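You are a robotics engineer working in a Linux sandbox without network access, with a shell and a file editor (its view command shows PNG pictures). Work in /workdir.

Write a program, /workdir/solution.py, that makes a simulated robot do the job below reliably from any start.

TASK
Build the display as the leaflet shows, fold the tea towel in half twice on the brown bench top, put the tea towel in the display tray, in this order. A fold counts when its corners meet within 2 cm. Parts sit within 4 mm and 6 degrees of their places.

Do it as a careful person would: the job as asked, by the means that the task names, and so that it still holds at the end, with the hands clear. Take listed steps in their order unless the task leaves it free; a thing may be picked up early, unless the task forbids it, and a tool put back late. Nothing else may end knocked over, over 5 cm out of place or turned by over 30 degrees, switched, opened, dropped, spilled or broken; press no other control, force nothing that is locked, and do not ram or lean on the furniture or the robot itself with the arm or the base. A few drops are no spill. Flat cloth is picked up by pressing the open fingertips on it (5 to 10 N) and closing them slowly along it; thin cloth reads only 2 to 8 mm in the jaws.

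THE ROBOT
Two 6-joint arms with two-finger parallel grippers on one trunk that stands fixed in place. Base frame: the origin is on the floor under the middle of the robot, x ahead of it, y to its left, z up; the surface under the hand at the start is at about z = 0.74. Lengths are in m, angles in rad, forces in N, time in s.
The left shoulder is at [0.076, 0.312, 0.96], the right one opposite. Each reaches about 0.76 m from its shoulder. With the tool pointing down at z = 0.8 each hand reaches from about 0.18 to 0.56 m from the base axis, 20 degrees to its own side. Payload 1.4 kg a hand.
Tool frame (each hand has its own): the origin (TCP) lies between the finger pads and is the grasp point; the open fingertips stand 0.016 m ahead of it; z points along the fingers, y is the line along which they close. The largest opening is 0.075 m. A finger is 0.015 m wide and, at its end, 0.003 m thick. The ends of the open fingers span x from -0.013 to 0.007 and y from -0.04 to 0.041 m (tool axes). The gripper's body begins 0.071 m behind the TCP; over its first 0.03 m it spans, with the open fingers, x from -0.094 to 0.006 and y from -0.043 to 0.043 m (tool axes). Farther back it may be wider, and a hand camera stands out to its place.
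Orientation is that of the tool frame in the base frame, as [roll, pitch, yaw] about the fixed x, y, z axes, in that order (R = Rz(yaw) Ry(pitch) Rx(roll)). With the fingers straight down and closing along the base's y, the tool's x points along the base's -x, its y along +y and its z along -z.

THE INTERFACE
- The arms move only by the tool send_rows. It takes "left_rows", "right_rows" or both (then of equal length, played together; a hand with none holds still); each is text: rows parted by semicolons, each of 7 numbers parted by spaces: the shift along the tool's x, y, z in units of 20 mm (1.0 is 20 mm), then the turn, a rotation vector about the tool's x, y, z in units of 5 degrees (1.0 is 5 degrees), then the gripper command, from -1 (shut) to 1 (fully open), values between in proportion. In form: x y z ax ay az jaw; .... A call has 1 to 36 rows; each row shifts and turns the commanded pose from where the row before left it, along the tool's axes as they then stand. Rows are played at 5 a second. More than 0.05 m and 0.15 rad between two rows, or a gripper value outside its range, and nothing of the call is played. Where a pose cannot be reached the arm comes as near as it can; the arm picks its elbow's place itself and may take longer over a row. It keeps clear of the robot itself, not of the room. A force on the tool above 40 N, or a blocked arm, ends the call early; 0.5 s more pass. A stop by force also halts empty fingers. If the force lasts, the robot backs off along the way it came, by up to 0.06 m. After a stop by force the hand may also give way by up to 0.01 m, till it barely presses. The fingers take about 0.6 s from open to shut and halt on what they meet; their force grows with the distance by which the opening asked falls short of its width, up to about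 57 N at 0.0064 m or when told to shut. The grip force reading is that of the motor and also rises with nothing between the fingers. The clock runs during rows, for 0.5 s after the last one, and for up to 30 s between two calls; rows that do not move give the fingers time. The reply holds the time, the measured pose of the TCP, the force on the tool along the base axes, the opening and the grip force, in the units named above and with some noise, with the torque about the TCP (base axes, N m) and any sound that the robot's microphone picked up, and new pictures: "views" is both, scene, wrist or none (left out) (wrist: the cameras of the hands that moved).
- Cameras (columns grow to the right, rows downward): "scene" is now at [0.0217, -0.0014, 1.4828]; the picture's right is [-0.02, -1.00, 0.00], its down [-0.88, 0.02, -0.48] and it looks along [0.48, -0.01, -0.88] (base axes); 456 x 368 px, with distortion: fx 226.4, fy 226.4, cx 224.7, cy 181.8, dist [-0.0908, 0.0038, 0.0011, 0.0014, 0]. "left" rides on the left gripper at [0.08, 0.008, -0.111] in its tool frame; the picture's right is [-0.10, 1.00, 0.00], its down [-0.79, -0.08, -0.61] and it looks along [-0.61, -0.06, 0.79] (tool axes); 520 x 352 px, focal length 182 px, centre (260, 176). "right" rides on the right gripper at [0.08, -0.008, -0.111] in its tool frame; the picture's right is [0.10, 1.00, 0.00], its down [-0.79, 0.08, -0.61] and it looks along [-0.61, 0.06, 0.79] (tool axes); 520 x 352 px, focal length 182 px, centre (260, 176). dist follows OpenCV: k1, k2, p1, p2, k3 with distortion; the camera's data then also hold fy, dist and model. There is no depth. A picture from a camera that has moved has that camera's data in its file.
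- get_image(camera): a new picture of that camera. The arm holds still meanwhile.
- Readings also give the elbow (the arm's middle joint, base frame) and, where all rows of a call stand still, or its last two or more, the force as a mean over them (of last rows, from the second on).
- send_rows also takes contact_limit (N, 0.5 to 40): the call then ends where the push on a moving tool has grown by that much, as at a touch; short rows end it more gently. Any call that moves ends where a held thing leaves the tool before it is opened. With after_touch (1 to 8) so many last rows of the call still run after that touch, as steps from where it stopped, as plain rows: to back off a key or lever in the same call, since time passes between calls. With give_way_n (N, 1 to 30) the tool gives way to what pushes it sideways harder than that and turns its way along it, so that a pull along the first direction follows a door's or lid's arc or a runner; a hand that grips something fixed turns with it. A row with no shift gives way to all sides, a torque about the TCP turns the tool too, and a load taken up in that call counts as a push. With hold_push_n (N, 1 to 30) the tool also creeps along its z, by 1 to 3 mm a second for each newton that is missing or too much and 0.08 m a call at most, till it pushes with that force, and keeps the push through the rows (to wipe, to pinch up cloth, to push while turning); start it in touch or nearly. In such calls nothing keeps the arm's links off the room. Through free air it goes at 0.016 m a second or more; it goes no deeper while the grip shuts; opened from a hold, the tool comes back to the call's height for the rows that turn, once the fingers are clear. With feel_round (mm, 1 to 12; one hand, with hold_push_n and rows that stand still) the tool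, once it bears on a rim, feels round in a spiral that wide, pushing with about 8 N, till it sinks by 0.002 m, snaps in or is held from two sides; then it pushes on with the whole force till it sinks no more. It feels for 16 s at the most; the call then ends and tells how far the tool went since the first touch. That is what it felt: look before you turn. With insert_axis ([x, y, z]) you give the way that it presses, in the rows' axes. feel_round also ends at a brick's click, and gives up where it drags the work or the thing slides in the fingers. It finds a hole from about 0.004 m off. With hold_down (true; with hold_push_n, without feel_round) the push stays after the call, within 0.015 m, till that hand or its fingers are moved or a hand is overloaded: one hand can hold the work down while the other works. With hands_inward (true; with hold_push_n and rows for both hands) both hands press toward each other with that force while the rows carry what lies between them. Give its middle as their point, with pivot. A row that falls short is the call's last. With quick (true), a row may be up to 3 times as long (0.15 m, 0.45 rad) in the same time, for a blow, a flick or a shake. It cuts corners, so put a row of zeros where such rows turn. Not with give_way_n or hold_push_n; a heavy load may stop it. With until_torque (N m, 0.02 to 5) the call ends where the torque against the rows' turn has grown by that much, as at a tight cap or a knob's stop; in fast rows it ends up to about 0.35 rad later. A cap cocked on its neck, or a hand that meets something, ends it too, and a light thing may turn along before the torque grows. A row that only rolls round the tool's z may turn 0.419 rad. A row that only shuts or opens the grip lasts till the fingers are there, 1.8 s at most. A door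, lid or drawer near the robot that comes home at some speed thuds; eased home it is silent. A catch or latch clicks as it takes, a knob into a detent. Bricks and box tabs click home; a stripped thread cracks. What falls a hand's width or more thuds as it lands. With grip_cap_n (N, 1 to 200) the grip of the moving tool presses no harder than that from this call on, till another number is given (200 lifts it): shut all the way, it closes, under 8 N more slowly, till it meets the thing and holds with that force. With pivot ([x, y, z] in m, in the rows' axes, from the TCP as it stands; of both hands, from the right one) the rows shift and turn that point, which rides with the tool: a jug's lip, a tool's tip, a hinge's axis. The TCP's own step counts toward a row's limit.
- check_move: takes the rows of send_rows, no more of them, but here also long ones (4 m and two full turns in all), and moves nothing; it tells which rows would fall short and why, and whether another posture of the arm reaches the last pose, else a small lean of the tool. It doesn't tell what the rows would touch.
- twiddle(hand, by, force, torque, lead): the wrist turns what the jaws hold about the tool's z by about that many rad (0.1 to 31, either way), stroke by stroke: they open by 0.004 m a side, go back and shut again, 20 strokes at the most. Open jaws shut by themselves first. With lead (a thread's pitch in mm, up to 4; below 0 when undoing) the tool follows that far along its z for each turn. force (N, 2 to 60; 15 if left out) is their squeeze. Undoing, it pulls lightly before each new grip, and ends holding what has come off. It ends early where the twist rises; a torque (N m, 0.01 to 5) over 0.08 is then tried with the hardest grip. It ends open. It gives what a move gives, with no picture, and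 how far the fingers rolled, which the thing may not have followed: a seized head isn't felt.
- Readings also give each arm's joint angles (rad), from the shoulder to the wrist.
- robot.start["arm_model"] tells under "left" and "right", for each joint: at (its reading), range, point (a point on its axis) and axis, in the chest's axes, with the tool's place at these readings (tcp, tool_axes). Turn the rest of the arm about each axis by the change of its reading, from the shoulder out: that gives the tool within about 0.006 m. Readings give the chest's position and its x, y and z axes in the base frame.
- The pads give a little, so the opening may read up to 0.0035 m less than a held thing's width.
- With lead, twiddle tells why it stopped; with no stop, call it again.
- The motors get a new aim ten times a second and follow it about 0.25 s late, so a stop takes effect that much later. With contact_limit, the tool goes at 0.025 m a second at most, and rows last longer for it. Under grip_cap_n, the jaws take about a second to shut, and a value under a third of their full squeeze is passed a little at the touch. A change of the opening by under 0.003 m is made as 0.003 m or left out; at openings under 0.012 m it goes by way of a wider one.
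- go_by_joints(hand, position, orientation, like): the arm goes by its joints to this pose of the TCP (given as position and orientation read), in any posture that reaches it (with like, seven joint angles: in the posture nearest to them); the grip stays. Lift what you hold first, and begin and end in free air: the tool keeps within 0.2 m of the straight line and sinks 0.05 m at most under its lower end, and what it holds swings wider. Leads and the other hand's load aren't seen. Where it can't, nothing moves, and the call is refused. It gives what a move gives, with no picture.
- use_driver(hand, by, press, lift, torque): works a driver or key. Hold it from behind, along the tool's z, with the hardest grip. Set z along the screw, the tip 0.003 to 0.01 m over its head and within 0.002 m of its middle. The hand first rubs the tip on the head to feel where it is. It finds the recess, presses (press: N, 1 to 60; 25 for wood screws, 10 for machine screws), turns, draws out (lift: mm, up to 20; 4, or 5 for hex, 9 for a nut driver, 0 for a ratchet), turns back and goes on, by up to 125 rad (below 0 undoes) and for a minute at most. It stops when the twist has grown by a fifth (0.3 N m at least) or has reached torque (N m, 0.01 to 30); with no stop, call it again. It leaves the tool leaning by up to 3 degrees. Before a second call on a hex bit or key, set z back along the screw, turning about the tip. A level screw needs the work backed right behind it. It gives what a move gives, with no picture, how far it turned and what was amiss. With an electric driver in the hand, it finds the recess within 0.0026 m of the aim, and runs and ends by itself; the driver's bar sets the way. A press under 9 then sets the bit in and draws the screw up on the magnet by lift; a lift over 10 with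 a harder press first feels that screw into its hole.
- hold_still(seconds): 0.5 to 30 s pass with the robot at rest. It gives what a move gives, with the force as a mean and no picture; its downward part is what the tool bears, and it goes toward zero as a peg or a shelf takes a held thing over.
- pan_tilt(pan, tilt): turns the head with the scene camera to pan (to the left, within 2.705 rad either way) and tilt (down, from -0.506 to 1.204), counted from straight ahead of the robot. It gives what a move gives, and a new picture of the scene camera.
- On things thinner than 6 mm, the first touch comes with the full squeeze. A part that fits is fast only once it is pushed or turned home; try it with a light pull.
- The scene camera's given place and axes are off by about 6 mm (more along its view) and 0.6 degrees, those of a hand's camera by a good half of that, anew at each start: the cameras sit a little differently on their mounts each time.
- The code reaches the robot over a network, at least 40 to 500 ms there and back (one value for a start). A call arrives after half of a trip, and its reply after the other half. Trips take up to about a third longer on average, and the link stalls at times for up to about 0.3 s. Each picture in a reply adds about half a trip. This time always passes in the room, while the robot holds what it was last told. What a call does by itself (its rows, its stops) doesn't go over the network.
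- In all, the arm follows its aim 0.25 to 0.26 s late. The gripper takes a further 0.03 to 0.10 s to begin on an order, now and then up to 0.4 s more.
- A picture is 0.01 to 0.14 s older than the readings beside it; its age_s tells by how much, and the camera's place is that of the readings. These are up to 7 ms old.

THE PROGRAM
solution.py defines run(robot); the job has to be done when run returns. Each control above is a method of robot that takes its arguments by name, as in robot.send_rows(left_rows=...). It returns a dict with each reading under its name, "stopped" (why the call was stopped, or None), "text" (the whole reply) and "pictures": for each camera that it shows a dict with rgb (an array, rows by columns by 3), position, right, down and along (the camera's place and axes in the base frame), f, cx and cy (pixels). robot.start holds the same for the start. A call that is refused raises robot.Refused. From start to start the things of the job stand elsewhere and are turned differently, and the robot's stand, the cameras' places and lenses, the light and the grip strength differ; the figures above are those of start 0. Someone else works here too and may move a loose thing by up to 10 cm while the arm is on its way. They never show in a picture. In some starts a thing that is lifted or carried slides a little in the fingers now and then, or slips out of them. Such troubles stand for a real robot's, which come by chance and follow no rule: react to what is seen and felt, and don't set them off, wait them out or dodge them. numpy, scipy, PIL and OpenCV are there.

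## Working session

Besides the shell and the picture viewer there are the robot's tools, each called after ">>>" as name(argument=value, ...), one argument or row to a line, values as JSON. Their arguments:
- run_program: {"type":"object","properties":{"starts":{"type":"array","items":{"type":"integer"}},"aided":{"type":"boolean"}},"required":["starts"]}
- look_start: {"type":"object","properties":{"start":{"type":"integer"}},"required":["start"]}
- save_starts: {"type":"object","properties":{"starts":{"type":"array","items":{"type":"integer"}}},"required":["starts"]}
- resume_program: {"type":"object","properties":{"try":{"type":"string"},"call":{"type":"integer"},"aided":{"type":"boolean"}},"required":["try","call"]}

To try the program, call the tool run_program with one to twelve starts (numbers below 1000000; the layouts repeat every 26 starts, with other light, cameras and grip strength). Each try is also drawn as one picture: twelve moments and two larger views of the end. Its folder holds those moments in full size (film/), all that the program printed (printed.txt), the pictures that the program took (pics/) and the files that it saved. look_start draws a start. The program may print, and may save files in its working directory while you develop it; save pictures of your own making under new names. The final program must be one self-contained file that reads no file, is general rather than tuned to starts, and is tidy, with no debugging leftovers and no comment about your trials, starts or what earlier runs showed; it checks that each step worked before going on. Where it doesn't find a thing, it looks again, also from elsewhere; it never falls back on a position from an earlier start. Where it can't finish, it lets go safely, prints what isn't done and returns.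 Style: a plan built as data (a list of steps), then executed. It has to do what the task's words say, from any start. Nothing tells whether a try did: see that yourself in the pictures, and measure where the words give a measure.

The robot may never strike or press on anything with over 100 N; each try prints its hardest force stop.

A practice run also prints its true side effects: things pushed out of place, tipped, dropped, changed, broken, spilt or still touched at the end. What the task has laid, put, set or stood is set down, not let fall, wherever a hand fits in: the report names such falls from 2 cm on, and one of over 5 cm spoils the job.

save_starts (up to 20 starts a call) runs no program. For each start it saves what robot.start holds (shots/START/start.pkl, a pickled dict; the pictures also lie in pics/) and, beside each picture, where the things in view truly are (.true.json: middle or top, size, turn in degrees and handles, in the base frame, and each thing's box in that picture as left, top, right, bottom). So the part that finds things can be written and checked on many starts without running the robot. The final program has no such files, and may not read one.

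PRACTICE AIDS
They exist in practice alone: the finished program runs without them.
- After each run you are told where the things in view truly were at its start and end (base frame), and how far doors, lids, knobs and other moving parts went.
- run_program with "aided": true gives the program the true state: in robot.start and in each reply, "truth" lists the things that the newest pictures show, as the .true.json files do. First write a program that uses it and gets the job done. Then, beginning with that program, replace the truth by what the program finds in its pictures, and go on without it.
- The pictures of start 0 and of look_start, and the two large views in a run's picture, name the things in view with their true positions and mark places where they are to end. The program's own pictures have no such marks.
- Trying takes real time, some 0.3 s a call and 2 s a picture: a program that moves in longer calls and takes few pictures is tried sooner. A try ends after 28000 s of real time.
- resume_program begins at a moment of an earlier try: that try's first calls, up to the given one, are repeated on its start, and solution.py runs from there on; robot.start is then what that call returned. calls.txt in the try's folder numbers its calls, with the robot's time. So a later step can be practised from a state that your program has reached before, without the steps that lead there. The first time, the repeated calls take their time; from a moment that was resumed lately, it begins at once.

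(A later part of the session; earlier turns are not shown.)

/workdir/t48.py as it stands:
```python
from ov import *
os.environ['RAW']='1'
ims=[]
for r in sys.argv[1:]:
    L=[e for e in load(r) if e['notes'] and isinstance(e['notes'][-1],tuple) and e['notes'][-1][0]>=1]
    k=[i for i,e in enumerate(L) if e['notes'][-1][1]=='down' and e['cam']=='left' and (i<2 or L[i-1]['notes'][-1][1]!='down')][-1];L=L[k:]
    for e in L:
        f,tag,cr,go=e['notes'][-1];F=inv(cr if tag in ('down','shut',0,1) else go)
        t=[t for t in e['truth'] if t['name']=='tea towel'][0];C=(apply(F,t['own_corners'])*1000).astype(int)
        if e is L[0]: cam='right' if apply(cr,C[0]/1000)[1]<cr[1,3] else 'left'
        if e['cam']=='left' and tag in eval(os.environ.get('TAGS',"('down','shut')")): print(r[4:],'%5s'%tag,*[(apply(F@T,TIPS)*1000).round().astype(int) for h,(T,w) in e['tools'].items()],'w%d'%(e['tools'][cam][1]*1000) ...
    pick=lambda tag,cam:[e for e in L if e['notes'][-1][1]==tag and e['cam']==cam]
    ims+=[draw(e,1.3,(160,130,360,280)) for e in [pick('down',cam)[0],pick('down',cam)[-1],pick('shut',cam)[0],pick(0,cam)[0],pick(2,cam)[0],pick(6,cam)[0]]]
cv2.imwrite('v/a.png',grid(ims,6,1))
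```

```bash
cd /workdir && cat src/j_moves.py src/k_survey.py src/l_grasps.py src/m_hands.py
```

```text
OTHER = {"left": "right", "right": "left"}
SIGHT = np.array([-np.sin(0.26), 0, np.cos(0.26)])
EYE = np.array([0.08, 0, -0.111])


def viewpoint(target, distance, heading, tilt, aside=0.0):
    """The tool pose at which the hand's camera sees a target just past the fingers, or to one side of them."""
    R = tool_axes(heading, tilt)
    return pose(target - R @ SIGHT * distance, rz(aside) @ R) @ pose(-EYE)


def drawn_back(T, distance):
    return T @ pose([0, 0, -distance])


def grow_trees(start, goal, passable):
    """Joint angles that lead from start to goal, found by growing a tree from each end; or None."""
    rng, trees = np.random.default_rng(0), [[[start]], [[goal]]]
    low = np.maximum(np.minimum(start, goal) - 0.8, Q_LOW + (0.05, 0.05, 0.45, 0.05, 0.05, 0.05))
    high = np.minimum(np.maximum(start, goal) + 0.8, Q_HIGH - 0.05)

    def nearest(tree, q):
        return min(tree, key=lambda branch: np.linalg.norm((branch[-1] - q) * (3, 3, 2, 1, 1, 0.7)))

    for k in range(500):
        aim = rng.uniform(low, high)
        branch = nearest(trees[k % 2], aim)
        q = branch[-1] + (aim - branch[-1]) * rng.uniform(0.05, 0.5)
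        if passable(branch[-1], q):
            trees[k % 2].append(branch + [q])
            other = nearest(trees[1 - k % 2], q)
            if passable(q, other[-1]):
                way, stops = (branch + [q] + other[::-1])[::1 - 2 * (k % 2)], [start]
                while len(way) > 1:
                    way = way[next((j for j in range(len(way) - 1, 1, -1) if passable(way[0], way[j])), 1):]
                    stops.append(way[0])
                return stops
    return None


class Mover:
    """Moves the arms through the room without touching what is known to be there."""

    def __init__(self, world):
        self.world, self.rig, self.arm = world, world.rig, world.arm
        self.care = 1.0

    def held(self, side):
        return [thing for thing in self.world.things if thing.parent is self.arm[side].hand]

    def obstacles(self, side, ignore=(), other_arm=True):
        other, held = self.arm[OTHER[side]], self.held(side)
        things = [s for thing in self.world.things if thing not in ignore and thing not in held for s in thing.solids]
        return things + BENCH + BEAM + (other.solids(other.q, other.width) if other_arm else [])

    def room(self, side, q, obstacles, width=None, enough=0.03, load=True):
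        """The least distance of the arm, and what it holds, from the obstacles at these joint angles."""
        arm = self.arm[side]
        solids = arm.solids(q, arm.width if width is None else width)
        held = [s for thing in self.held(side) if load for s in placed(thing.shape.solids, arm.tool_at(q) @ thing.local)]
        return min(clearance(solids[:-1] + held, obstacles, enough), clearance(solids[:-3] + held, solids[-1:], enough))

    def fits(self, side, T, obstacles, margin, ease=0.1, **options):
        """Whether a pose keeps its margins to obstacles and limits; both shrink with `care` when a plan is hard to find."""
        arm, margin = self.arm[side], max(margin * self.care, 0.0005)
        return arm.ease(T) > ease * self.care and self.room(side, arm.solve(T), obstacles, enough=margin, **options) >= margin

    def within_reach(self, side, T):
        """The pose, drawn in toward the shoulder as far as needed."""
        inward = unit((arm_base(side) - T[:3, 3]) * (1, 1, 0))
        for _ in range(20):
            if self.arm[side].ease(T) > 0.1:
                break
            T = shifted(T, inward * 0.015)
        return T

    def route(self, side, T):
        """A clear way to a pose, as joint angles, or None."""
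        arm, obstacles = self.arm[side], self.obstacles(side)
        ends, poses = [arm.q, arm.need(T)], [arm.tool, T]
        rooms = [self.room(side, q, obstacles) for q in ends]

        def steps(a, b):
            count = 1 + int(max(gap(arm.tool_at(a), arm.tool_at(b))[0] / 0.025, np.abs(b - a).max() / 0.1))
            return list(np.linspace(a, b, count + 1)[1:])

        def clear(q):
            away = [np.dot(gap(arm.tool_at(q), P), (1, 0.05)) for P in poses]
            need = min(margin, *(room - 0.003 + 12 * margin * d for room, d in zip(rooms, away)))
            return self.room(side, q, obstacles, enough=max(need, 0.001)) >= need

        def passable(a, b):
            path = steps(a, b)
            return all(clear(q) for q in path[3::4] + path[1::4] + path[::2])

        for margin in (0.025, 0.012):
            stops = None
            for lifts in ((), (0.04, 0.04), (0.1, 0.03), (0.03, 0.1), (0.1, 0.1), (0.17, 0.17)):
                detour = [self.within_reach(side, shifted(P, UP * lift)) for P, lift in zip(poses, lifts)]
                if all(arm.ease(P) > 0.02 for P in detour):
                    way = [ends[0], *map(arm.solve, detour), ends[1]]
                    if all(map(passable, way, way[1:])):
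                        stops = way
                        break
            stops = stops or grow_trees(*ends, passable)
            if stops:
                return [q for a, b in zip(stops, stops[1:]) for q in steps(a, b)]
        return None

    def go(self, side, T):
        """Goes to a pose through free air."""
        if not self.arm[side].aim_known:
            self.rig.resync(side)
        path = self.route(side, T)
        if path is None:
            raise Trouble(f"no clear way for the {side} arm")
        before = path[-2] if len(path) > 1 else self.arm[side].q
        path[-1:] = [before + (path[-1] - before) * share for share in (0.6, 0.9, 1.0)]
        if not self.rig.track({side: path}):
            raise Trouble(f"the {side} arm was stopped: {self.rig.stopped}")

    def park(self, side):
        """Takes a hand out to its own side, clear of the head's view."""
        self.go(side, pose([0.36, -0.56 * SIDE[side], 1.1], tool_axes(-0.35 * SIDE[side], 1.3)))

    def make_way(self, side, place):
        """Parks a hand that is near a place where the other one is to work."""
        if np.linalg.norm((self.arm[side].tool[:3, 3] - place)[:2]) < 0.35:
            self.park(side)

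    def viewpoints(self, side, target, wishes, more_obstacles=()):
        """Clear poses near the wished (distance, heading from the shoulder's, tilt) that look at a target."""
        outward, obstacles = heading_of(target - arm_base(side)), self.obstacles(side) + list(more_obstacles)
        for distance, heading, tilt in wishes:
            for more in (0, 0.04, 0.08, 0.14):
                T = self.within_reach(side, viewpoint(target, distance + more, outward + heading, tilt + more))
                if self.fits(side, T, obstacles, 0.03):
                    yield T
                    break


CALIBRATION_VIEWS = [(0.3, 0, 0.6), (0.27, 0.9, 0.35), (0.27, 0, -0.15), (0.27, -0.9, 0.35), (0.24, 0, 0.2)]
BLOCK_PLACES = (0.05, -0.06, -0.015)


class Surveyor(Mover):
    """Looks for things and keeps track of them."""

    def look(self, camera, things):
        """Takes a picture and returns those of the things that it confirms."""
        view = self.world.picture(camera)
        return [thing for thing in things if self.world.see(view, thing)]

    def calibrate_cameras(self):
        self.rig.set_jaws({side: OPENING for side in SIDE})
        for side in SIDE:
            self.park(side)
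            for turn in (0.3, -0.6, 0.9, None):
                if self.world.sight_fingertips(side):
                    break
                if turn is None:
                    raise Trouble(f"the {side} fingertips cannot be made out")
                self.go(side, self.arm[side].tool @ pose(R=rx(turn * 0.5) @ ry(0.1)))

    def fill_block(self, view):
        """Tells the block's ends apart by the hoop, and puts the hoop and the posts in their holes."""
        world, block = self.world, self.world.block
        scores = [rate(view, HOOP, block.T @ pose([s * BLOCK_PLACES[0], 0, 0.004]), np.zeros((1, 6)), [], 1.2)[0]
                  for s in (1, -1)]
        if scores[1] > scores[0]:
            block.reset(None, block.T @ pose(R=rz(np.pi)), STANDING)
        for thing, x in zip([world.hoop, *world.posts], BLOCK_PLACES):
            thing.put(block, block.T @ pose([x, 0, 0.004]), SEATED, SEATED)

    def find_missing(self, view):
        world = self.world
        if world.towel is None and not world.find_towel(view):
            return
        middle = world.towel.middle
        if not world.leaflet.known:
            behind = lattice((0.28, 0.46), (-0.08, 0.08), (0.133, 0.133), (3, 3, 1)) + middle
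            world.find(view, world.leaflet, middle, 1.0, seeds=behind)
        for thing in (world.tray, world.block, world.sign, world.label):
            if not thing.known and world.find(view, thing, middle, 0.72) and thing is world.block:
                self.fill_block(view)
        if world.tray.known:
            world.orient_tray(view)

    def missing(self):
        return [thing.name for thing in self.world.things[1:] if not thing.known] + ["towel"] * (self.world.towel is None)

    def survey(self):
        """Finds everything with the head, or else with the hands' cameras."""
        world = self.world
        for pan in (0.0, 0.3, -0.3):
            self.find_missing(world.turn_head(pan, 1.1))
            if not self.missing():
                break
        if pan:
            world.turn_head(0.0, 1.1)
        for side in SIDE:
            for y in (0.45, 0.25) if self.missing() else ():
                for T in self.viewpoints(side, np.array([0.45, -SIDE[side] * y, BENCH_Z]), [(0.42, 0, 0.3)]):
                    self.go(side, T)
                    self.find_missing(world.picture(side))
        if self.missing():
            raise Trouble("not found: " + ", ".join(self.missing()))

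    def calibrate_arm(self, side):
        """Looks at the things on one side from several postures, which shows the joints' offsets."""
        world = self.world
        things = [world.tray] if side == "right" else [world.block, world.sign, world.label, world.hoop, *world.posts]
        target = np.mean([thing.middle for thing in things[:4]], 0)
        good = 0
        for T in self.viewpoints(side, target, CALIBRATION_VIEWS):
            self.go(side, T)
            view = world.picture(side)
            seen = [thing for thing in things if world.see(view, thing)]
            good += bool(seen)
            if world.tray in seen:
                world.orient_tray(view)
        if good < 2:
            raise Trouble(f"the {side} camera recognises too little")

    def confirm(self, camera, thing):
        """Makes sure in a new picture that a thing is where it is believed, or finds it close by."""
        world, view = self.world, self.world.picture(camera)
        hosts = [thing]
        while isinstance(hosts[0].parent, Thing):
            hosts.insert(0, hosts[0].parent)
        seen = [world.see(view, host) for host in hosts]
        if seen[0] is False and hosts[0].parent is None and not seen[-1]:
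            before = hosts[0].T
            if world.find(view, hosts[0], hosts[0].middle, 0.16):
                if hosts[0] is not world.tray and hosts[0].T[:3, 0] @ before[:3, 0] < 0:
                    hosts[0].put(None, hosts[0].T @ pose(R=rz(np.pi)), STANDING, STANDING)
                seen = [world.see(view, host) for host in hosts]
        if seen[-1] is False:
            raise Trouble(f"the {thing.name} is not where it was")

    def locate(self, thing):
        """Makes sure with the head's camera, or else with a hand's, where a thing is."""
        try:
            self.confirm("scene", thing)
        except Trouble:
            side = "left" if thing.middle[1] > -0.1 else "right"
            self.make_way(OTHER[side], thing.middle)
            for T in islice(self.viewpoints(side, thing.middle, CALIBRATION_VIEWS), 1):
                self.go(side, T)
            self.confirm(side, thing)


PAD = 0.011
X_AXIS, Y_AXIS = np.eye(3)[:2]


class Grasp:
    """A way to hold a shape: the tool's pose in the shape's frame, the width held, and how awkward it is."""

    def __init__(self, T, width, cost=0.0):
        self.T, self.width, self.cost = T, width, cost
        self.aim, self.opening = T, min(OPENING, width + 0.026)

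    def askew(self, angle):
        """This grasp begun at an angle, for a thing that turns into it as the fingers shut."""
        grasp = Grasp(self.T, self.width, self.cost + 1.5 + abs(angle))
        grasp.aim, grasp.opening = pose(R=rz(angle)) @ self.T, 0.06
        return grasp


def fan(point, closing, approach, tilts, width, cost):
    """Grasps with the pads at a point and the camera to either side, tilted (degrees) about the closing line."""
    out = []
    for y in (closing, -closing):
        for tilt in np.radians(tilts):
            z = rot(-y * tilt) @ approach
            T = pose(point - z * PAD, np.column_stack([np.cross(y, z), y, z]))
            out.append(Grasp(T, width, cost + 0.3 * (tilt - 0.05) ** 2))
    return out


def board_grasps(thickness, height, aside):
    """Across a board's faces from above, and across its height for when it lies flat."""
    out = [g for x in (0, -aside, aside)
           for g in fan((x, 0, height - 0.016), Y_AXIS, -UP, range(-45, 76, 15), thickness, 0.5 * bool(x))]
    return out + [g for x in (-aside, aside) for s in (-1, 1)
                  for g in fan((x, s * (thickness / 2 - 0.008), height / 2), UP, s * Y_AXIS, range(-30, 46, 15), height, 1.0)]


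def all_grasps():
    label = board_grasps(0.012, 0.046, 0.022) + fan((0, 0, 0.03), X_AXIS, -UP, range(-30, 76, 15), 0.07, 2.0)
    post = [g for a in np.arange(12) * np.pi / 12 for z, tilts in ((0.097, (0, 30, 50, 70, 90, -90)), (0.06, (-55,)))
            for g in fan((0, 0, z), rz(a) @ X_AXIS, -UP, tilts, 2 * DOWEL, 0.0)]
    hoop = fan((0, 0, 0.057), X_AXIS, -UP, range(-90, 91, 15), 0.062, 0.4)
    for a in np.radians(np.arange(-90, 91, 22.5)):
        hoop += fan(UP * 0.057 + ry(a) @ UP * 0.016, Y_AXIS, -ry(a) @ UP, (-20, 0, 20), 0.008, 0.15 * a * a)
    hoop += [g.askew(angle) for g in hoop if g.cost < 0.3 for angle in (-0.6, -0.35, 0.35, 0.6)]
    grasps = {LABEL: label, SIGN: board_grasps(0.02, 0.05, 0.035), POST: post, HOOP: hoop}
    return {shape: sorted((g for g in some if clearance(placed(PALM, g.T), placed(shape.solids, pose())) > 0.005),
                          key=lambda g: g.cost) for shape, some in grasps.items()}


GRASPS = all_grasps()
TRAY_GRASPS = [g for point, closing, width in
               [((x, y, 0.018), X_AXIS, 0.006) for x in (-0.1145, 0.1145) for y in (-0.08, 0, 0.07)]
               + [((x, -0.159, 0.018), Y_AXIS, 0.006) for x in (-0.05, 0.05)]
               for g in fan(point, closing, -UP, range(-30, 46, 15), width, 0.0)]


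GRIPPED = spread(np.array([2.5, 0.4, 2.5]), np.array([1.2, 2.5, 1.2]))
SLIDING = spread(np.array([5, 0.4, 6]), np.array([2, 9, 2]))
LOOSE = 0.012


class Handler(Surveyor):
    """Picks things up, hands them over and sets them down."""

    def holder(self, thing):
        return next((side for side in SIDE if thing in self.held(side)), None)

    def can_hold(self, side, thing, grasp, T, margin=0.007, leaving=False):
        """Whether a hand can come to a thing at T for this grasp, or else leave it there."""
        G, width = (grasp.T, min(OPENING, grasp.width + LOOSE)) if leaving else (grasp.aim, grasp.opening)
        poses = [drawn_back(T @ G, back) for back in (0, 0.04)]
        if min(self.arm[side].ease(P) for P in poses) < 0.1 * self.care:
            return False
        obstacles = self.obstacles(side, [thing], other_arm=False)
        return all(self.fits(side, P, obstacles, margin, width=width, load=False) for P in poses)

    def can_lift(self, side, T, height):
        return self.arm[side].ease(shifted(T, UP * height)) > 0.03

    def grip(self, side, thing, grasp):
        """Shuts the fingers on a thing, which from then on rides with the hand."""
        arm = self.arm[side]
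        self.rig.set_jaws({side: 0.0}, rows=2 + int((grasp.opening - grasp.width) / 0.008))
        if not -0.005 < arm.width - grasp.width < 0.004:
            self.let_go(side, grasp.opening)
            raise Trouble(f"the {side} hand missed the {thing.name}")
        G = grasp.T @ inv(thing.T @ grasp.aim) @ arm.tool
        R = G[:3, :3]
        axis = np.cross(R[:, 1], grasp.T[:3, 1])
        G = pose(G[:3, 3] - grasp.T[:3, 1] * ((G[:3, 3] - grasp.T[:3, 3]) @ grasp.T[:3, 1]), rot(axis) @ R)
        T, pads = arm.tool @ inv(G), apply(arm.tool, UP * PAD)
        thing.put(arm.hand, T, *(doubt_about(pads, arm.tool[:3, :3], doubt, T) for doubt in (GRIPPED, SLIDING)))
        arm.holding = arm.width

    def open_hand(self, side, opening=OPENING, rows=1):
        for _ in range(3):
            if abs(self.arm[side].width - opening) < 0.004 or self.rig.set_jaws({side: opening}, rows, 4 - rows // 2):
                return

    def let_go(self, side, opening, back=0.05):
        """Opens the fingers and draws the hand away from where it held."""
        arm = self.arm[side]
        self.open_hand(side, opening, 4)
        self.rig.move(side, drawn_back(arm.tool, back), 0.012, free=arm.aim_known)

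    def come_to(self, side, thing, grasp):
        """Brings the open fingers round a thing, watching it on the way."""
        arm = self.arm[side]
        self.open_hand(side, grasp.opening)
        for _ in range(3):
            before = thing.T
            self.go(side, self.stand_off(side, before @ grasp.aim, 0.07))
            self.confirm(side, thing)
            if gap(before, thing.T)[0] < 0.015:
                break
        if not self.fits(side, thing.T @ grasp.aim, self.obstacles(side, [thing], False), 0, 0, width=grasp.opening):
            raise Trouble(f"the {thing.name} is not to be had this way")
        self.rig.move(side, drawn_back(thing.T @ grasp.aim, 0.035), 0.012)
        self.confirm(side, thing)
        self.rig.settle({side: drawn_back(thing.T @ grasp.aim, 0.035)}, 0.0015 if grasp.opening < OPENING else 0.0007)
        self.rig.move(side, thing.T @ grasp.aim, 0.008)
        self.rig.settle({side: thing.T @ grasp.aim}, 0.0015, 2)

    def stand_off(self, side, T, farthest):
        """The pose drawn back along the fingers, as far as there is room."""
        obstacles = self.obstacles(side)
        poses = [drawn_back(T, back) for back in np.arange(farthest, 0.04, -0.01)]
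        return next((P for P in poses if self.fits(side, P, obstacles, 0.006)), drawn_back(T, 0.04))

    def pick(self, side, thing, grasp):
        arm, height = self.arm[side], 0.04
        self.make_way(OTHER[side], thing.middle)
        self.come_to(side, thing, grasp)
        self.grip(side, thing, grasp)
        self.rig.move(side, shifted(arm.tool, UP * height), 0.006)
        self.check_hold(side, thing)

    def check_hold(self, side, thing):
        """Makes sure that a thing is still in the fingers, and sees how it sits there."""
        if self.arm[side].width < self.arm[side].holding - 0.004:
            raise Trouble(f"the {thing.name} has left the fingers")
        self.look(side, [thing])

    def carry_to(self, side, thing, T):
        self.go(side, T @ inv(thing.local))
        self.check_hold(side, thing)

    def set_down(self, side, thing, T):
        arm = self.arm[side]
        self.make_way(OTHER[side], T[:3, 3])
        self.carry_to(side, thing, shifted(T, UP * 0.03))
        self.rig.move(side, shifted(T, UP * 0.008) @ inv(thing.local), 0.008)
        self.rig.settle({side: shifted(T, UP * 0.008) @ inv(thing.local)}, 0.0015, 2)
        self.rig.move(side, shifted(T, -UP * 0.006) @ inv(thing.local), 0.003, free=False)
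        T, opening = shifted(T, (thing.T - T)[:3, 3] * (1, 1, 0)), min(OPENING, arm.width + 0.026)
        thing.put(None, T, *(doubt_about(T[:3, 3], np.eye(3), doubt, T) for doubt in (UNEVEN, STANDING + UNEVEN)))
        self.let_go(side, opening)
        self.look(side, [thing])

    def hands_clear(self, given, taken, margin):
        """Whether the right hand can come to, and the left one leave, a thing that both hold in these ways."""
        stages = ((0, given.width, 0, taken.opening), (0, given.opening, 0, taken.width),
                  (0, given.width, 0.035, taken.opening), (0.035, given.opening, 0, taken.width))
        return all(clearance(hand_solids("left", drawn_back(given.T, a), wa),
                             hand_solids("right", drawn_back(taken.T, b), wb), margin) >= margin for a, wa, b, wb in stages)

    def meeting(self, thing, given, taken):
        """A pose in the air at which a thing can pass from the left hand to the right one, or None."""
        grasps, rated = {"left": given, "right": taken}, []
        for k, R in enumerate(Rotation.random(600, 0).as_matrix()):
            T = pose(np.array([0.34 + 0.04 * (k % 3), 0, 0.88 + 0.04 * (k % 2)]) - R @ thing.shape.middle, R)
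            if all(self.arm[side].ease(T @ g.T) > 0.15 * self.care for side, g in grasps.items()):
                rated.append((sum(self.arm[side].comfort(T @ g.T) for side, g in grasps.items()) + 0.1 * R[2, 2], T))
        for _, T in sorted(rated, key=lambda entry: -entry[0])[:6]:
            if all(self.can_hold(side, thing, g, T, 0.025) for side, g in grasps.items()):
                left, right = (self.arm[s].solids(self.arm[s].solve(T @ g.T), g.opening) for s, g in grasps.items())
                if min(clearance(left[-4:], right), clearance(left, right[-4:])) > 0.012 + 0.013 * self.care:
                    return T
        return None

    def hand_over(self, thing, taken, T):
        """Passes a thing from the left hand to the right one."""
        left = self.arm["left"]
        self.make_way("right", T[:3, 3])
        self.carry_to("left", thing, T)
        opening = min(OPENING, left.width + 0.026)
        self.come_to("right", thing, taken)
        self.grip("right", thing, taken)
        self.let_go("left", opening, 0.06)
        self.check_hold("right", thing)
```

```bash
cd /workdir && cat src/n_display.py; ls runs | tail -20
```

```text
LABEL_DEPTH, POST_DEPTH, SIGN_DEPTH, HOOP_DEPTH = 0.014, 0.022, 0.02, 0.018
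WATCH_VIEWS = [(heading, tilt, aside) for heading in (-0.9, -0.6, -0.3, 0, 0.3, 0.6) for tilt in (1.1, 0.9, 0.7)
               for aside in (-0.5, 0, 0.5)]


# Ways into a tight socket. A part leans so that one corner dips in, slides to the socket's wall and is stood up
# against that. Each way gives that corner and where it first touches (mm along and across), then its stages: the
# lean along and across and the twist (degrees), and the force along, across and up (N).
PEG_WAY = ((0, 6), (0, -4), [(0, 20, 0, 0, 3, -2), (0, 20, 0, 0, 2, -3), (0, 0, 0, 0, 1.2, -3.5)])
WAYS = {
    POST: PEG_WAY,
    HOOP: PEG_WAY,
    SIGN: ((0, 6), (0, 4), [(0, 20, 0, 0, -2.5, -2), (0, 20, 0, 1.5, -1.2, -2), (0, 20, 0, -1.5, -1.2, -2),
                            (0, 0, 0, 0, -1, -4)]),
    LABEL: ((35, 6), (-4, -4), [(7, 20, 3, 3, 2.5, -2), (7, 20, 3, 3, 0.6, -2), (0, 20, 3, 1.5, 0.3, -2.5),
                                (0, 20, 0, 0, 2, -2), (0, 0, 0, 0, 1.2, -4)]),
}


class Socket:
    """The place of a part: its pose on the thing that takes it, and how deep it goes in there."""

    def __init__(self, host, point, depth):
        self.host, self.local, self.depth = host, pose(np.array(point) - UP * depth), depth
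        self.misses = 0

    @property
    def T(self):
        return self.host.T @ self.local


class Entry:
    """One way of a part into its socket: its turn there, and the directions along and across."""

    def __init__(self, socket, shape, turn, along, across):
        self.socket, self.turn, self.axes = socket, pose(R=rz(turn)), np.array([along, across, UP])
        corner, start, stages = WAYS[shape]
        self.corner, self.start = np.array(corner) @ self.axes[:2] / 1000, np.array([*start, 0.0])
        self.leans, self.forces = np.hsplit(np.array(stages, float), 2)

    @property
    def seat(self):
        return self.socket.T @ self.turn

    def pose(self, lean, at):
        """The part's pose at this lean, with its corner so many mm from the socket's mouth."""
        place = self.corner + UP * self.socket.depth + at @ self.axes / 1000
        R = rot(np.cross(*self.axes[:2]) * np.radians(lean[2])) @ rot(np.cross(UP, np.radians(lean) @ self.axes))
        return self.socket.T @ pose(place, R) @ pose(-self.corner) @ self.turn

    def over(self, height):
        return self.pose(self.leans[0], self.start + UP * height)

    def holds(self, T):
        """Whether a part at T sits in the socket."""
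        off = inv(self.seat) @ T
        return np.hypot(*off[:2, 3]) < 0.009 and off[2, 3] < 0.004 and off[2, 2] > np.cos(0.14)

    def reached(self, T):
        """Where the corner is, with the part at T."""
        place = apply(inv(self.socket.T) @ T @ inv(self.turn), self.corner)
        return self.axes @ (place - self.corner - UP * self.socket.depth) * 1000


class Builder(Handler):
    """Moves the tray and fits the parts of the display."""

    def tray_path(self, goal):
        """Poses that slide the tray to a goal, swerving to the right round the towel."""
        tray, towel = self.world.tray, self.world.towel.corners
        start = on_bench(tray.T)
        poses = line(start, goal, 0.012, 0.06)
        edge = towel[:, 1].min() - 0.02
        over = np.array([max(0, apply(T, TRAY.corners)[:, 1].max() - edge) for T in poses])
        first = shifted(start, -Y_AXIS * over[0])
        return line(start, first, 0.012) + [shifted(T, -Y_AXIS * d) for T, d in zip(poses, over)]

    def move_tray(self, goal):
        tray, arm = self.world.tray, self.arm["right"]
        for _ in range(4):
            self.locate(tray)
            distance, angle = gap(tray.T, goal)
            if distance < 0.02 and angle < 0.1:
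                return
            path = self.tray_path(goal)
            for count in (len(path), len(path) * 2 // 3, len(path) // 3):
                poses = [tray.T] + path[:count][::-3]
                rated = [(min(min(arm.ease(T @ g.T) for T in poses), 0.3) - 0.3 * g.cost, g) for g in TRAY_GRASPS]
                grasp = next((g for ease, g in sorted(rated, key=lambda entry: -entry[0])
                              if ease > 0.03 and self.can_hold("right", tray, g, tray.T, 0.008)), None)
                if grasp:
                    self.drag_tray(grasp, goal, count / len(path))
                    break
        raise Trouble("the tray does not get to its place")

    def drag_tray(self, grasp, goal, share):
        tray, arm = self.world.tray, self.arm["right"]
        self.come_to("right", tray, grasp)
        self.rig.set_jaws({"right": 0.0}, rows=5)
        path, G = self.tray_path(goal), inv(on_bench(tray.T)) @ arm.tool
        if arm.width > 0.002:
            self.rig.follow({"right": [T @ G for T in path[:round(len(path) * share)]]}, free=False)
            tray.put(None, on_bench(arm.tool @ inv(G)), STANDING, STANDING)
        self.let_go("right", grasp.opening, 0.07)
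        self.look("right", [tray])

    def building_place(self):
        towel = self.world.towel.corners
        return pose([max(0.36, towel[:, 0].min() + 0.09), towel[:, 1].min() - 0.06 - RAIL_Y, BENCH_Z])

    def entries(self, part, grasp, socket):
        """The entries by which the right hand can bring a part into its socket with this grasp, the best first."""
        arm, count = self.arm["right"], 24 if part.shape is POST else 2
        obstacles = self.obstacles("right", [part], other_arm=False)

        def awkward(turn):
            T = socket.T @ pose(R=rz(turn)) @ grasp.T
            return -arm.comfort(T) - 0.25 * T[1, 2]

        for turn in sorted(np.arange(count) * 2 * np.pi / count, key=awkward)[:8]:
            if not self.can_hold("right", part, grasp, socket.T @ pose(R=rz(turn)), 0.003, True):
                continue
            if part.shape in (POST, HOOP):
                closing = unit(rz(turn) @ grasp.T[:3, 1] * (1, 1, 0))
                ways = [(np.cross(closing, UP), s * closing) for s in (1, -1)]
            else:
                ways = [(a * X_AXIS, b * Y_AXIS) for a in (1, -1) for b in (1, -1)]
            entries = [Entry(socket, part.shape, turn, *axes) for axes in ways]
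            for entry in sorted(entries, key=lambda e: (e.over(0) @ grasp.T)[2, 2] - arm.comfort(e.over(0) @ grasp.T)):
                tools = [entry.pose(lean, -UP * 5) @ grasp.T for lean in np.unique(entry.leans, axis=0)]
                if self.can_lift("right", entry.over(0) @ grasp.T, 0.025) and all(
                        self.fits("right", T, obstacles, 0.004, width=grasp.width, load=False) for T in tools):
                    yield entry

    def holds(self, part, T):
        """The ways in which a part can be picked up from T."""
        sides = [side for side, s in SIDE.items() if s * T[1, 3] < 0.16 or self.care < 0.3]
        holds = [(side, g) for side in sides for g in GRASPS[part.shape]
                 if self.can_lift(side, T @ g.aim, 0.035) and self.can_hold(side, part, g, T)]
        return sorted(holds, key=lambda hold: hold[1].cost - 2 * min(0.25, self.arm[hold[0]].ease(T @ hold[1].aim)))

    def relay_places(self, part, rest):
        """Free poses between the arms at which a part can be set down and taken up again."""
        near = self.world.towel.corners[:, 0].min() + 0.02 + 0.3 * np.ptp(part.shape.corners, axis=0).max()
        others = [s for thing in self.world.things if thing is not part for s in thing.solids]
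        for yaw in np.radians([0, 180, 25, -25, 155, 205, 55, -55, 125, 235, 90, 270]):
            for dx, y in ((0, 0), (0, 0.07), (0, -0.07), (0.06, 0)):
                T = pose([max(0.33, near) + dx, y, BENCH_Z + 0.001], rz(yaw)) @ rest
                if clearance(placed(part.shape.solids, T), others) >= 0.03:
                    yield T

    def way_on(self, part, holds, socket):
        """The best of these holds for getting a part to its socket, and the move that follows it; or None."""
        fitting = cache(lambda grasp: any(self.entries(part, grasp, socket)))
        for side, grasp in holds:
            if side == "right" and (grasp.cost < 0.3 or part.shape in (POST, HOOP)) and fitting(grasp):
                return side, grasp, (self.insert, part, socket)
        if part.shape in (LABEL, SIGN):
            finals = [g for g in GRASPS[part.shape] if g.cost < 0.3 and fitting(g)]
            places = [T for T in self.relay_places(part, pose()) if any(self.can_hold("right", part, g, T) for g in finals)]
            for side, grasp in holds:
                for T in places:
                    if self.can_hold(side, part, grasp, T, leaving=True) and self.can_lift(side, T @ grasp.T, 0.04):
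                        return side, grasp, (self.set_down, side, part, T)
        pairs = [(grasp, final) for side, grasp in holds if side == "left" for final in GRASPS[part.shape]
                 if final.cost < 1.3 and np.linalg.norm((grasp.T - final.T) @ (0, 0, PAD, 1)) > 0.012]
        for margin in (0.015, 0.007):
            for grasp, final in sorted(pairs, key=lambda pair: pair[0].cost + pair[1].cost):
                if fitting(final) and self.hands_clear(grasp, final, margin * max(self.care, 0.4)):
                    T = self.meeting(part, grasp, final)
                    if T is not None:
                        return "left", grasp, (self.hand_over, part, final, T)
        return None

    def fit(self, part, socket):
        """Brings a part from wherever it is into its socket."""
        for _ in range(14):
            side = self.holder(part)
            if not side:
                self.locate(part)
                if part.parent is socket.host:
                    return
            for self.care in (1.0, 0.5, 0.15):
                holds = [(side, Grasp(inv(part.local), self.arm[side].width))] if side else self.holds(part, part.T)
                way = self.way_on(part, holds, socket)
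                if way:
                    break
            else:
                raise Trouble(f"no way to get the {part.name} to its place")
            if side:
                way[2][0](*way[2][1:])
            else:
                self.pick(way[0], part, way[1])
        raise Trouble(f"the {part.name} does not get to its place")

    def watch_poses(self, part, entry):
        """Two poses from which the left camera sees a part over its socket from different sides, the better one last."""
        left, right = self.arm["left"], self.arm["right"]
        tool, mouth = entry.seat @ inv(part.local), entry.seat[:3, 3] + UP * entry.socket.depth
        busy = [s for P in (shifted(tool, UP * 0.03), tool, drawn_back(tool, 0.04))
                for s in right.solids(right.need(P), right.width + LOOSE)]
        fixed = right.solids(right.q, right.width) + [s for thing in self.world.things if thing is not part for s in thing.solids]
        edges = apply(part.T, part.shape.edges[:, :3])
        marks, rated = edges[edges[:, 2] < part.middle[2]], []
        obstacles, outward = self.obstacles("left") + busy, heading_of(mouth - arm_base("left"))
        for heading, tilt, aside in WATCH_VIEWS:
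            poses = (viewpoint(mouth, distance, outward + heading, tilt, aside) for distance in np.arange(0.19, 0.44, 0.04))
            P = next((P for P in poses if self.fits("left", P, obstacles, 0.03)), None)
            if P is None:
                continue
            eye = (P @ left.camera.local)[:3, 3]
            screens = [(s, Q, 0.002) for s, Q in fixed + fingers(P, OPENING)]
            sight = unit(mouth - eye)
            rated.append((0.3 * abs(sight @ right.tool[:3, 1]) + 0.8 * min(-sight[2], 0.45) - 0.1 * abs(aside)
                          - hidden(eye, marks, screens).mean() - 2 * np.linalg.norm(eye - mouth), sight, P))
        if not rated:
            raise Trouble(f"the left camera gets no view of the {part.name}'s place")
        best = max(rated, key=lambda view: view[0])
        other = max(rated, key=lambda view: view[0] + np.linalg.norm(np.cross(view[1], best[1])))
        return [other[2], best[2]][other is best:]

    def insert(self, part, socket):
        arm, world = self.arm["right"], self.world
        entries = list(islice(self.entries(part, Grasp(inv(part.local), arm.width), socket), 1 + socket.misses % 4))
        entry = entries[socket.misses % 4 % len(entries)]
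        display = [thing for thing in world.things if world.tray in (thing, thing.parent)]
        self.make_way("left", socket.T[:3, 3])
        self.open_hand("left")
        self.carry_to("right", part, entry.over(15))
        self.look("right", display)
        for P in self.watch_poses(part, entry):
            self.go("left", P)
            self.look("left", display + [part])
        self.look("right", display + [part])
        home = self.slide_in(part, entry)
        if home:
            world.tray.local = shifted(world.tray.T, (part.T - entry.seat)[:3, 3] * (0.7, 0.7, 0))
            self.rig.move("right", arm.tool, free=False)
        world.belief.forget(world.tray, STANDING / 3, 1.0)
        world.belief.forget(part, part.play / 3, 1.0)
        if not (home and part in self.look_twice(display + [part]) and entry.holds(part.T)):
            socket.misses += 1
            self.rig.move("right", shifted(arm.tool, UP * (0.015 - entry.reached(part.T)[2] / 1000)), 0.003, free=False)
            return
        if part.shape is HOOP:
            self.rig.move("right", pose(part.T[:3, 3], entry.seat[:3, :3]) @ inv(part.local), turn=0.02, free=False)
        part.put(socket.host, entry.seat, SEATED, SEATED)
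        self.let_go("right", arm.width + LOOSE)
        if part not in self.look_twice(display + [part]):
            raise Trouble(f"the {part.name} has not stayed in its place")

    def look_twice(self, things):
        return self.look("right", things) + self.look("left", things)

    def press(self, part, entry, stops):
        """Moves the part through leans, places of its corner and forces there. Returns where the corner gets to."""
        arm, path = self.arm["right"], []
        for lean, at, force in stops:
            T = entry.pose(lean, at)
            corner = apply(T @ inv(entry.turn), entry.corner)
            path.append(arm.pressing(T @ inv(part.local), corner, entry.socket.T[:3, :3] @ (force @ entry.axes)))
        self.rig.track({"right": path}, free=False)
        return entry.reached(part.T)

    def slide_in(self, part, entry):
        """Feels a part into its socket. Returns whether the hand has gone all the way."""
        lean, force, depth = entry.leans[0], -1.5 * UP, entry.socket.depth * 1000
        kept = np.array([part.shape is LABEL, 1, 1])
        self.rig.move("right", entry.over(6) @ inv(part.local), 0.005)
        self.rig.settle({"right": entry.over(6) @ inv(part.local)}, 0.0015, 2)
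        at = self.press(part, entry, [(lean, entry.start + UP * z, force * (z < 0)) for z in (3, 0, -1)])
        for next_lean, next_force in zip(entry.leans, entry.forces):
            count = 3 + int(np.abs(next_lean - lean).max() / 2.5)
            at = self.press(part, entry, [(lean + (next_lean - lean) * k / count, at * kept,
                                           force + (next_force - force) * min(1, k / 3)) for k in range(1, count + 1)])
            lean, force = next_lean, next_force
        for _ in range(4):
            if at[2] < 1 - depth or np.hypot(*at[:2]) > 12:
                break
            before, at = at, self.press(part, entry, [(lean, at * kept - UP * z, -4 * UP) for z in (1, 2, 3)])
            if at[2] > before[2] - 1.5:
                break
        return at[2] < 4 - depth
033_start130
033_start156
033_start182
033_start26
033_start52
033_start78
034_start0
034_start104
034_start130
034_start26
034_start52
034_start78
035_start0
035_start26
035_start35
035_start52
035_start61
035_start78
035_start87
035_start9
```

```bash
cd /workdir && for r in 0 9 26 35 52 61 78 87; do echo "== $r"; cat runs/035_start$r/printed.txt | cut -c1-260; done; python3 t48.py 035_start0 035_start9 035_start52 035_start61 035_start78 035_start87
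```

```text
== 0
{}
   2.4 2.4  101 F1 W7 (4,-5) (2,-4) top 16 0.54
 [131 left] [135 left] [139 left]   3.6 3.1  171 F2 W11 (-1,2) (3,2) (-6,-2) (-2,-2) top 27 0.27
calls 172 sim 340s real 933s
== 9
{}
 [73 left]   2.2 2.2  92 F1 W5 (-2,4) (0,5) top 20 0.53
   2.2 2.9  150 F2 W183 (97,124) (-54,117) (165,29) (13,22) top 42 0.35
calls 151 sim 330s real 850s
== 26
{'pull2': 0.008, 'spot': (0.03, 0.13)}
   2.4 2.8  102 F1 W37 (4,-10) (37,-5) top 20 0.51
 [132 left] [136 left]   3.2 3.6  168 F2 W54 (-11,-12) (-19,-51) (16,1) (8,-38) top 33 0.28
calls 169 sim 368s real 965s
== 35
{'pull2': 0.008, 'spot': (0.03, 0.13)}
   2.5 2.7  89 F1 W2 (-1,0) (-2,0) top 19 0.53
 [118 left] [119 left]   13.2 3.2  152 F2 W182 (-53,-170) (73,-114) (-115,-63) (11,-6) top 47 0.33
calls 153 sim 314s real 826s
== 52
{'inset2': 0.018, 'force2': 12.0, 'spot': (0.15, 0.05)}
   2.9 2.2  99 F1 W5 (-3,5) (1,5) top 20 0.54
 [129 left] [133 left] [137 left]   3.6 2.4  169 F2 W135 (96,95) (-22,113) (115,-25) (-3,-7) top 34 0.34
calls 170 sim 359s real 903s
== 61
{'inset2': 0.018, 'force2': 12.0, 'spot': (0.15, 0.05)}
 [70 left] [71 left]   2.2 2.2  91 F1 W2 (1,1) (1,1) top 19 0.53
 [121 left] [125 left] [129 left]   4.2 2.8  161 F2 W101 (59,71) (-33,69) (101,-10) (9,-12) top 39 0.31
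calls 162 sim 307s real 788s
== 78
{'pull2': 0.008, 'inset2': 0.018, 'swing': 0.3}
   2.6 2.9  88 F1 W8 (5,-5) (5,-5) top 16 0.53
   3.4 3.5  146 F2 W53 (-2,7) (-34,18) (3,24) (-29,36) top 35 0.29
calls 147 sim 333s real 879s
== 87
{'pull2': 0.008, 'inset2': 0.018, 'swing': 0.3}
   2.0 2.2  87 F1 W2 (0,0) (-1,1) top 20 0.53
 [117 left]   3.2 2.4  149 F2 W139 (89,107) (-44,80) (136,11) (2,-15) top 40 0.33
calls 150 sim 330s real 847s
start0  down [  0 -89   3] [-2 94  6] w74 | [155 119   3] [-161  103    7] [-166  101    1] [149 115   1]
start0  down [  1 -89   3] [-3 94  6] w20 | [127 120   3] [-135  105    6] [-138  103    1] [121 117   1]
start0  down [  2 -89   3] [-3 93  6] w14 | [122 124   3] [-133  110    6] [-133  108    1] [118 119   1]
start0  down [  2 -88   3] [-5 92  6] w5 | [119 125   3] [-130  114    6] [-124  115    1] [112 121   1]
start0  shut [  1 -87   3] [-6 91  6] w3 | [120 122   3] [-130  110    6] [-124  111    1] [112 119   1]
start9  down [ -2 -86   4] [ 2 92  4] w74 | [-163  109    1] [151  96   1] [157  95   2] [-158  109    2]
start9  shut [ -3 -84   4] [ 5 90  4] w3 | [-154   98    1] [119 106   1] [122 107   3] [-112  110    1]
start52  down [  0 -86   1] [  2 104   4] w74 | [-163  108    1] [154  99   1] [158  98   3] [-158  111    2]
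start52  down [  0 -87   1] [ -2 104   4] w44 | [-155  105    1] [150  95   1] [138 101   3] [-147  109    2]
start52  down [  0 -87   1] [ -3 104   3] w34 | [-153  103    1] [149  91   1] [133 100   3] [-145  107    2]
start52  down [  0 -86   1] [ -7 103   3] w18 | [-153   98    1] [151  86   1] [127 100   1] [-141  102    2]
start52  shut [ -3 -85   1] [ -9 102   3] w4 | [-146   92    1] [152  86   1] [126 102   2] [-122  103    1]
start61  down [  1 -87   4] [  1 101   2] w74 | [-160  111    1] [156  96   1] [157  95   2] [-158  109    3]
start61  down [  1 -86   4] [ -4 102   1] w56 | [-156  108    1] [154  96   1] [147  98   3] [-154  106    3]
start61  down [ -2 -86   4] [ -7 102   1] w29 | [-148  108    1] [150  90   1] [131  98   3] [-144  107    3]
start61  down [ -5 -85   4] [-11 102   1] w16 | [-146  107    1] [151  88   1] [132  96   3] [-141  105    3]
start61  shut [ -3 -85   4] [ -8 102   1] w4 | [-146  108    1] [150  88   1] [128  97   3] [-141  104    3]
start78  down [   0 -102    2] [ 1 91  6] w75 | [-154 -120    3] [ 161 -101    6] [165 -96   1] [-149 -114    1]
start78  shut [  -4 -103    2] [-3 87  6] w3 | [-120 -122    3] [102 -94   7] [139 -79   1] [-124 -115    1]
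start87  down [ -2 -86   4] [ -1 102   3] w74 | [-159  110    1] [156  95   1] [157  95   3] [-158  111    3]
start87  down [ -1 -85   4] [-10 102   2] w19 | [-145  104    1] [156  85   1] [129  98   3] [-141  105    3]
start87  shut [ -1 -84   3] [ -8 102   2] w4 | [-145   92    1] [156  84   1] [130  98   3] [-141   95    2]
```

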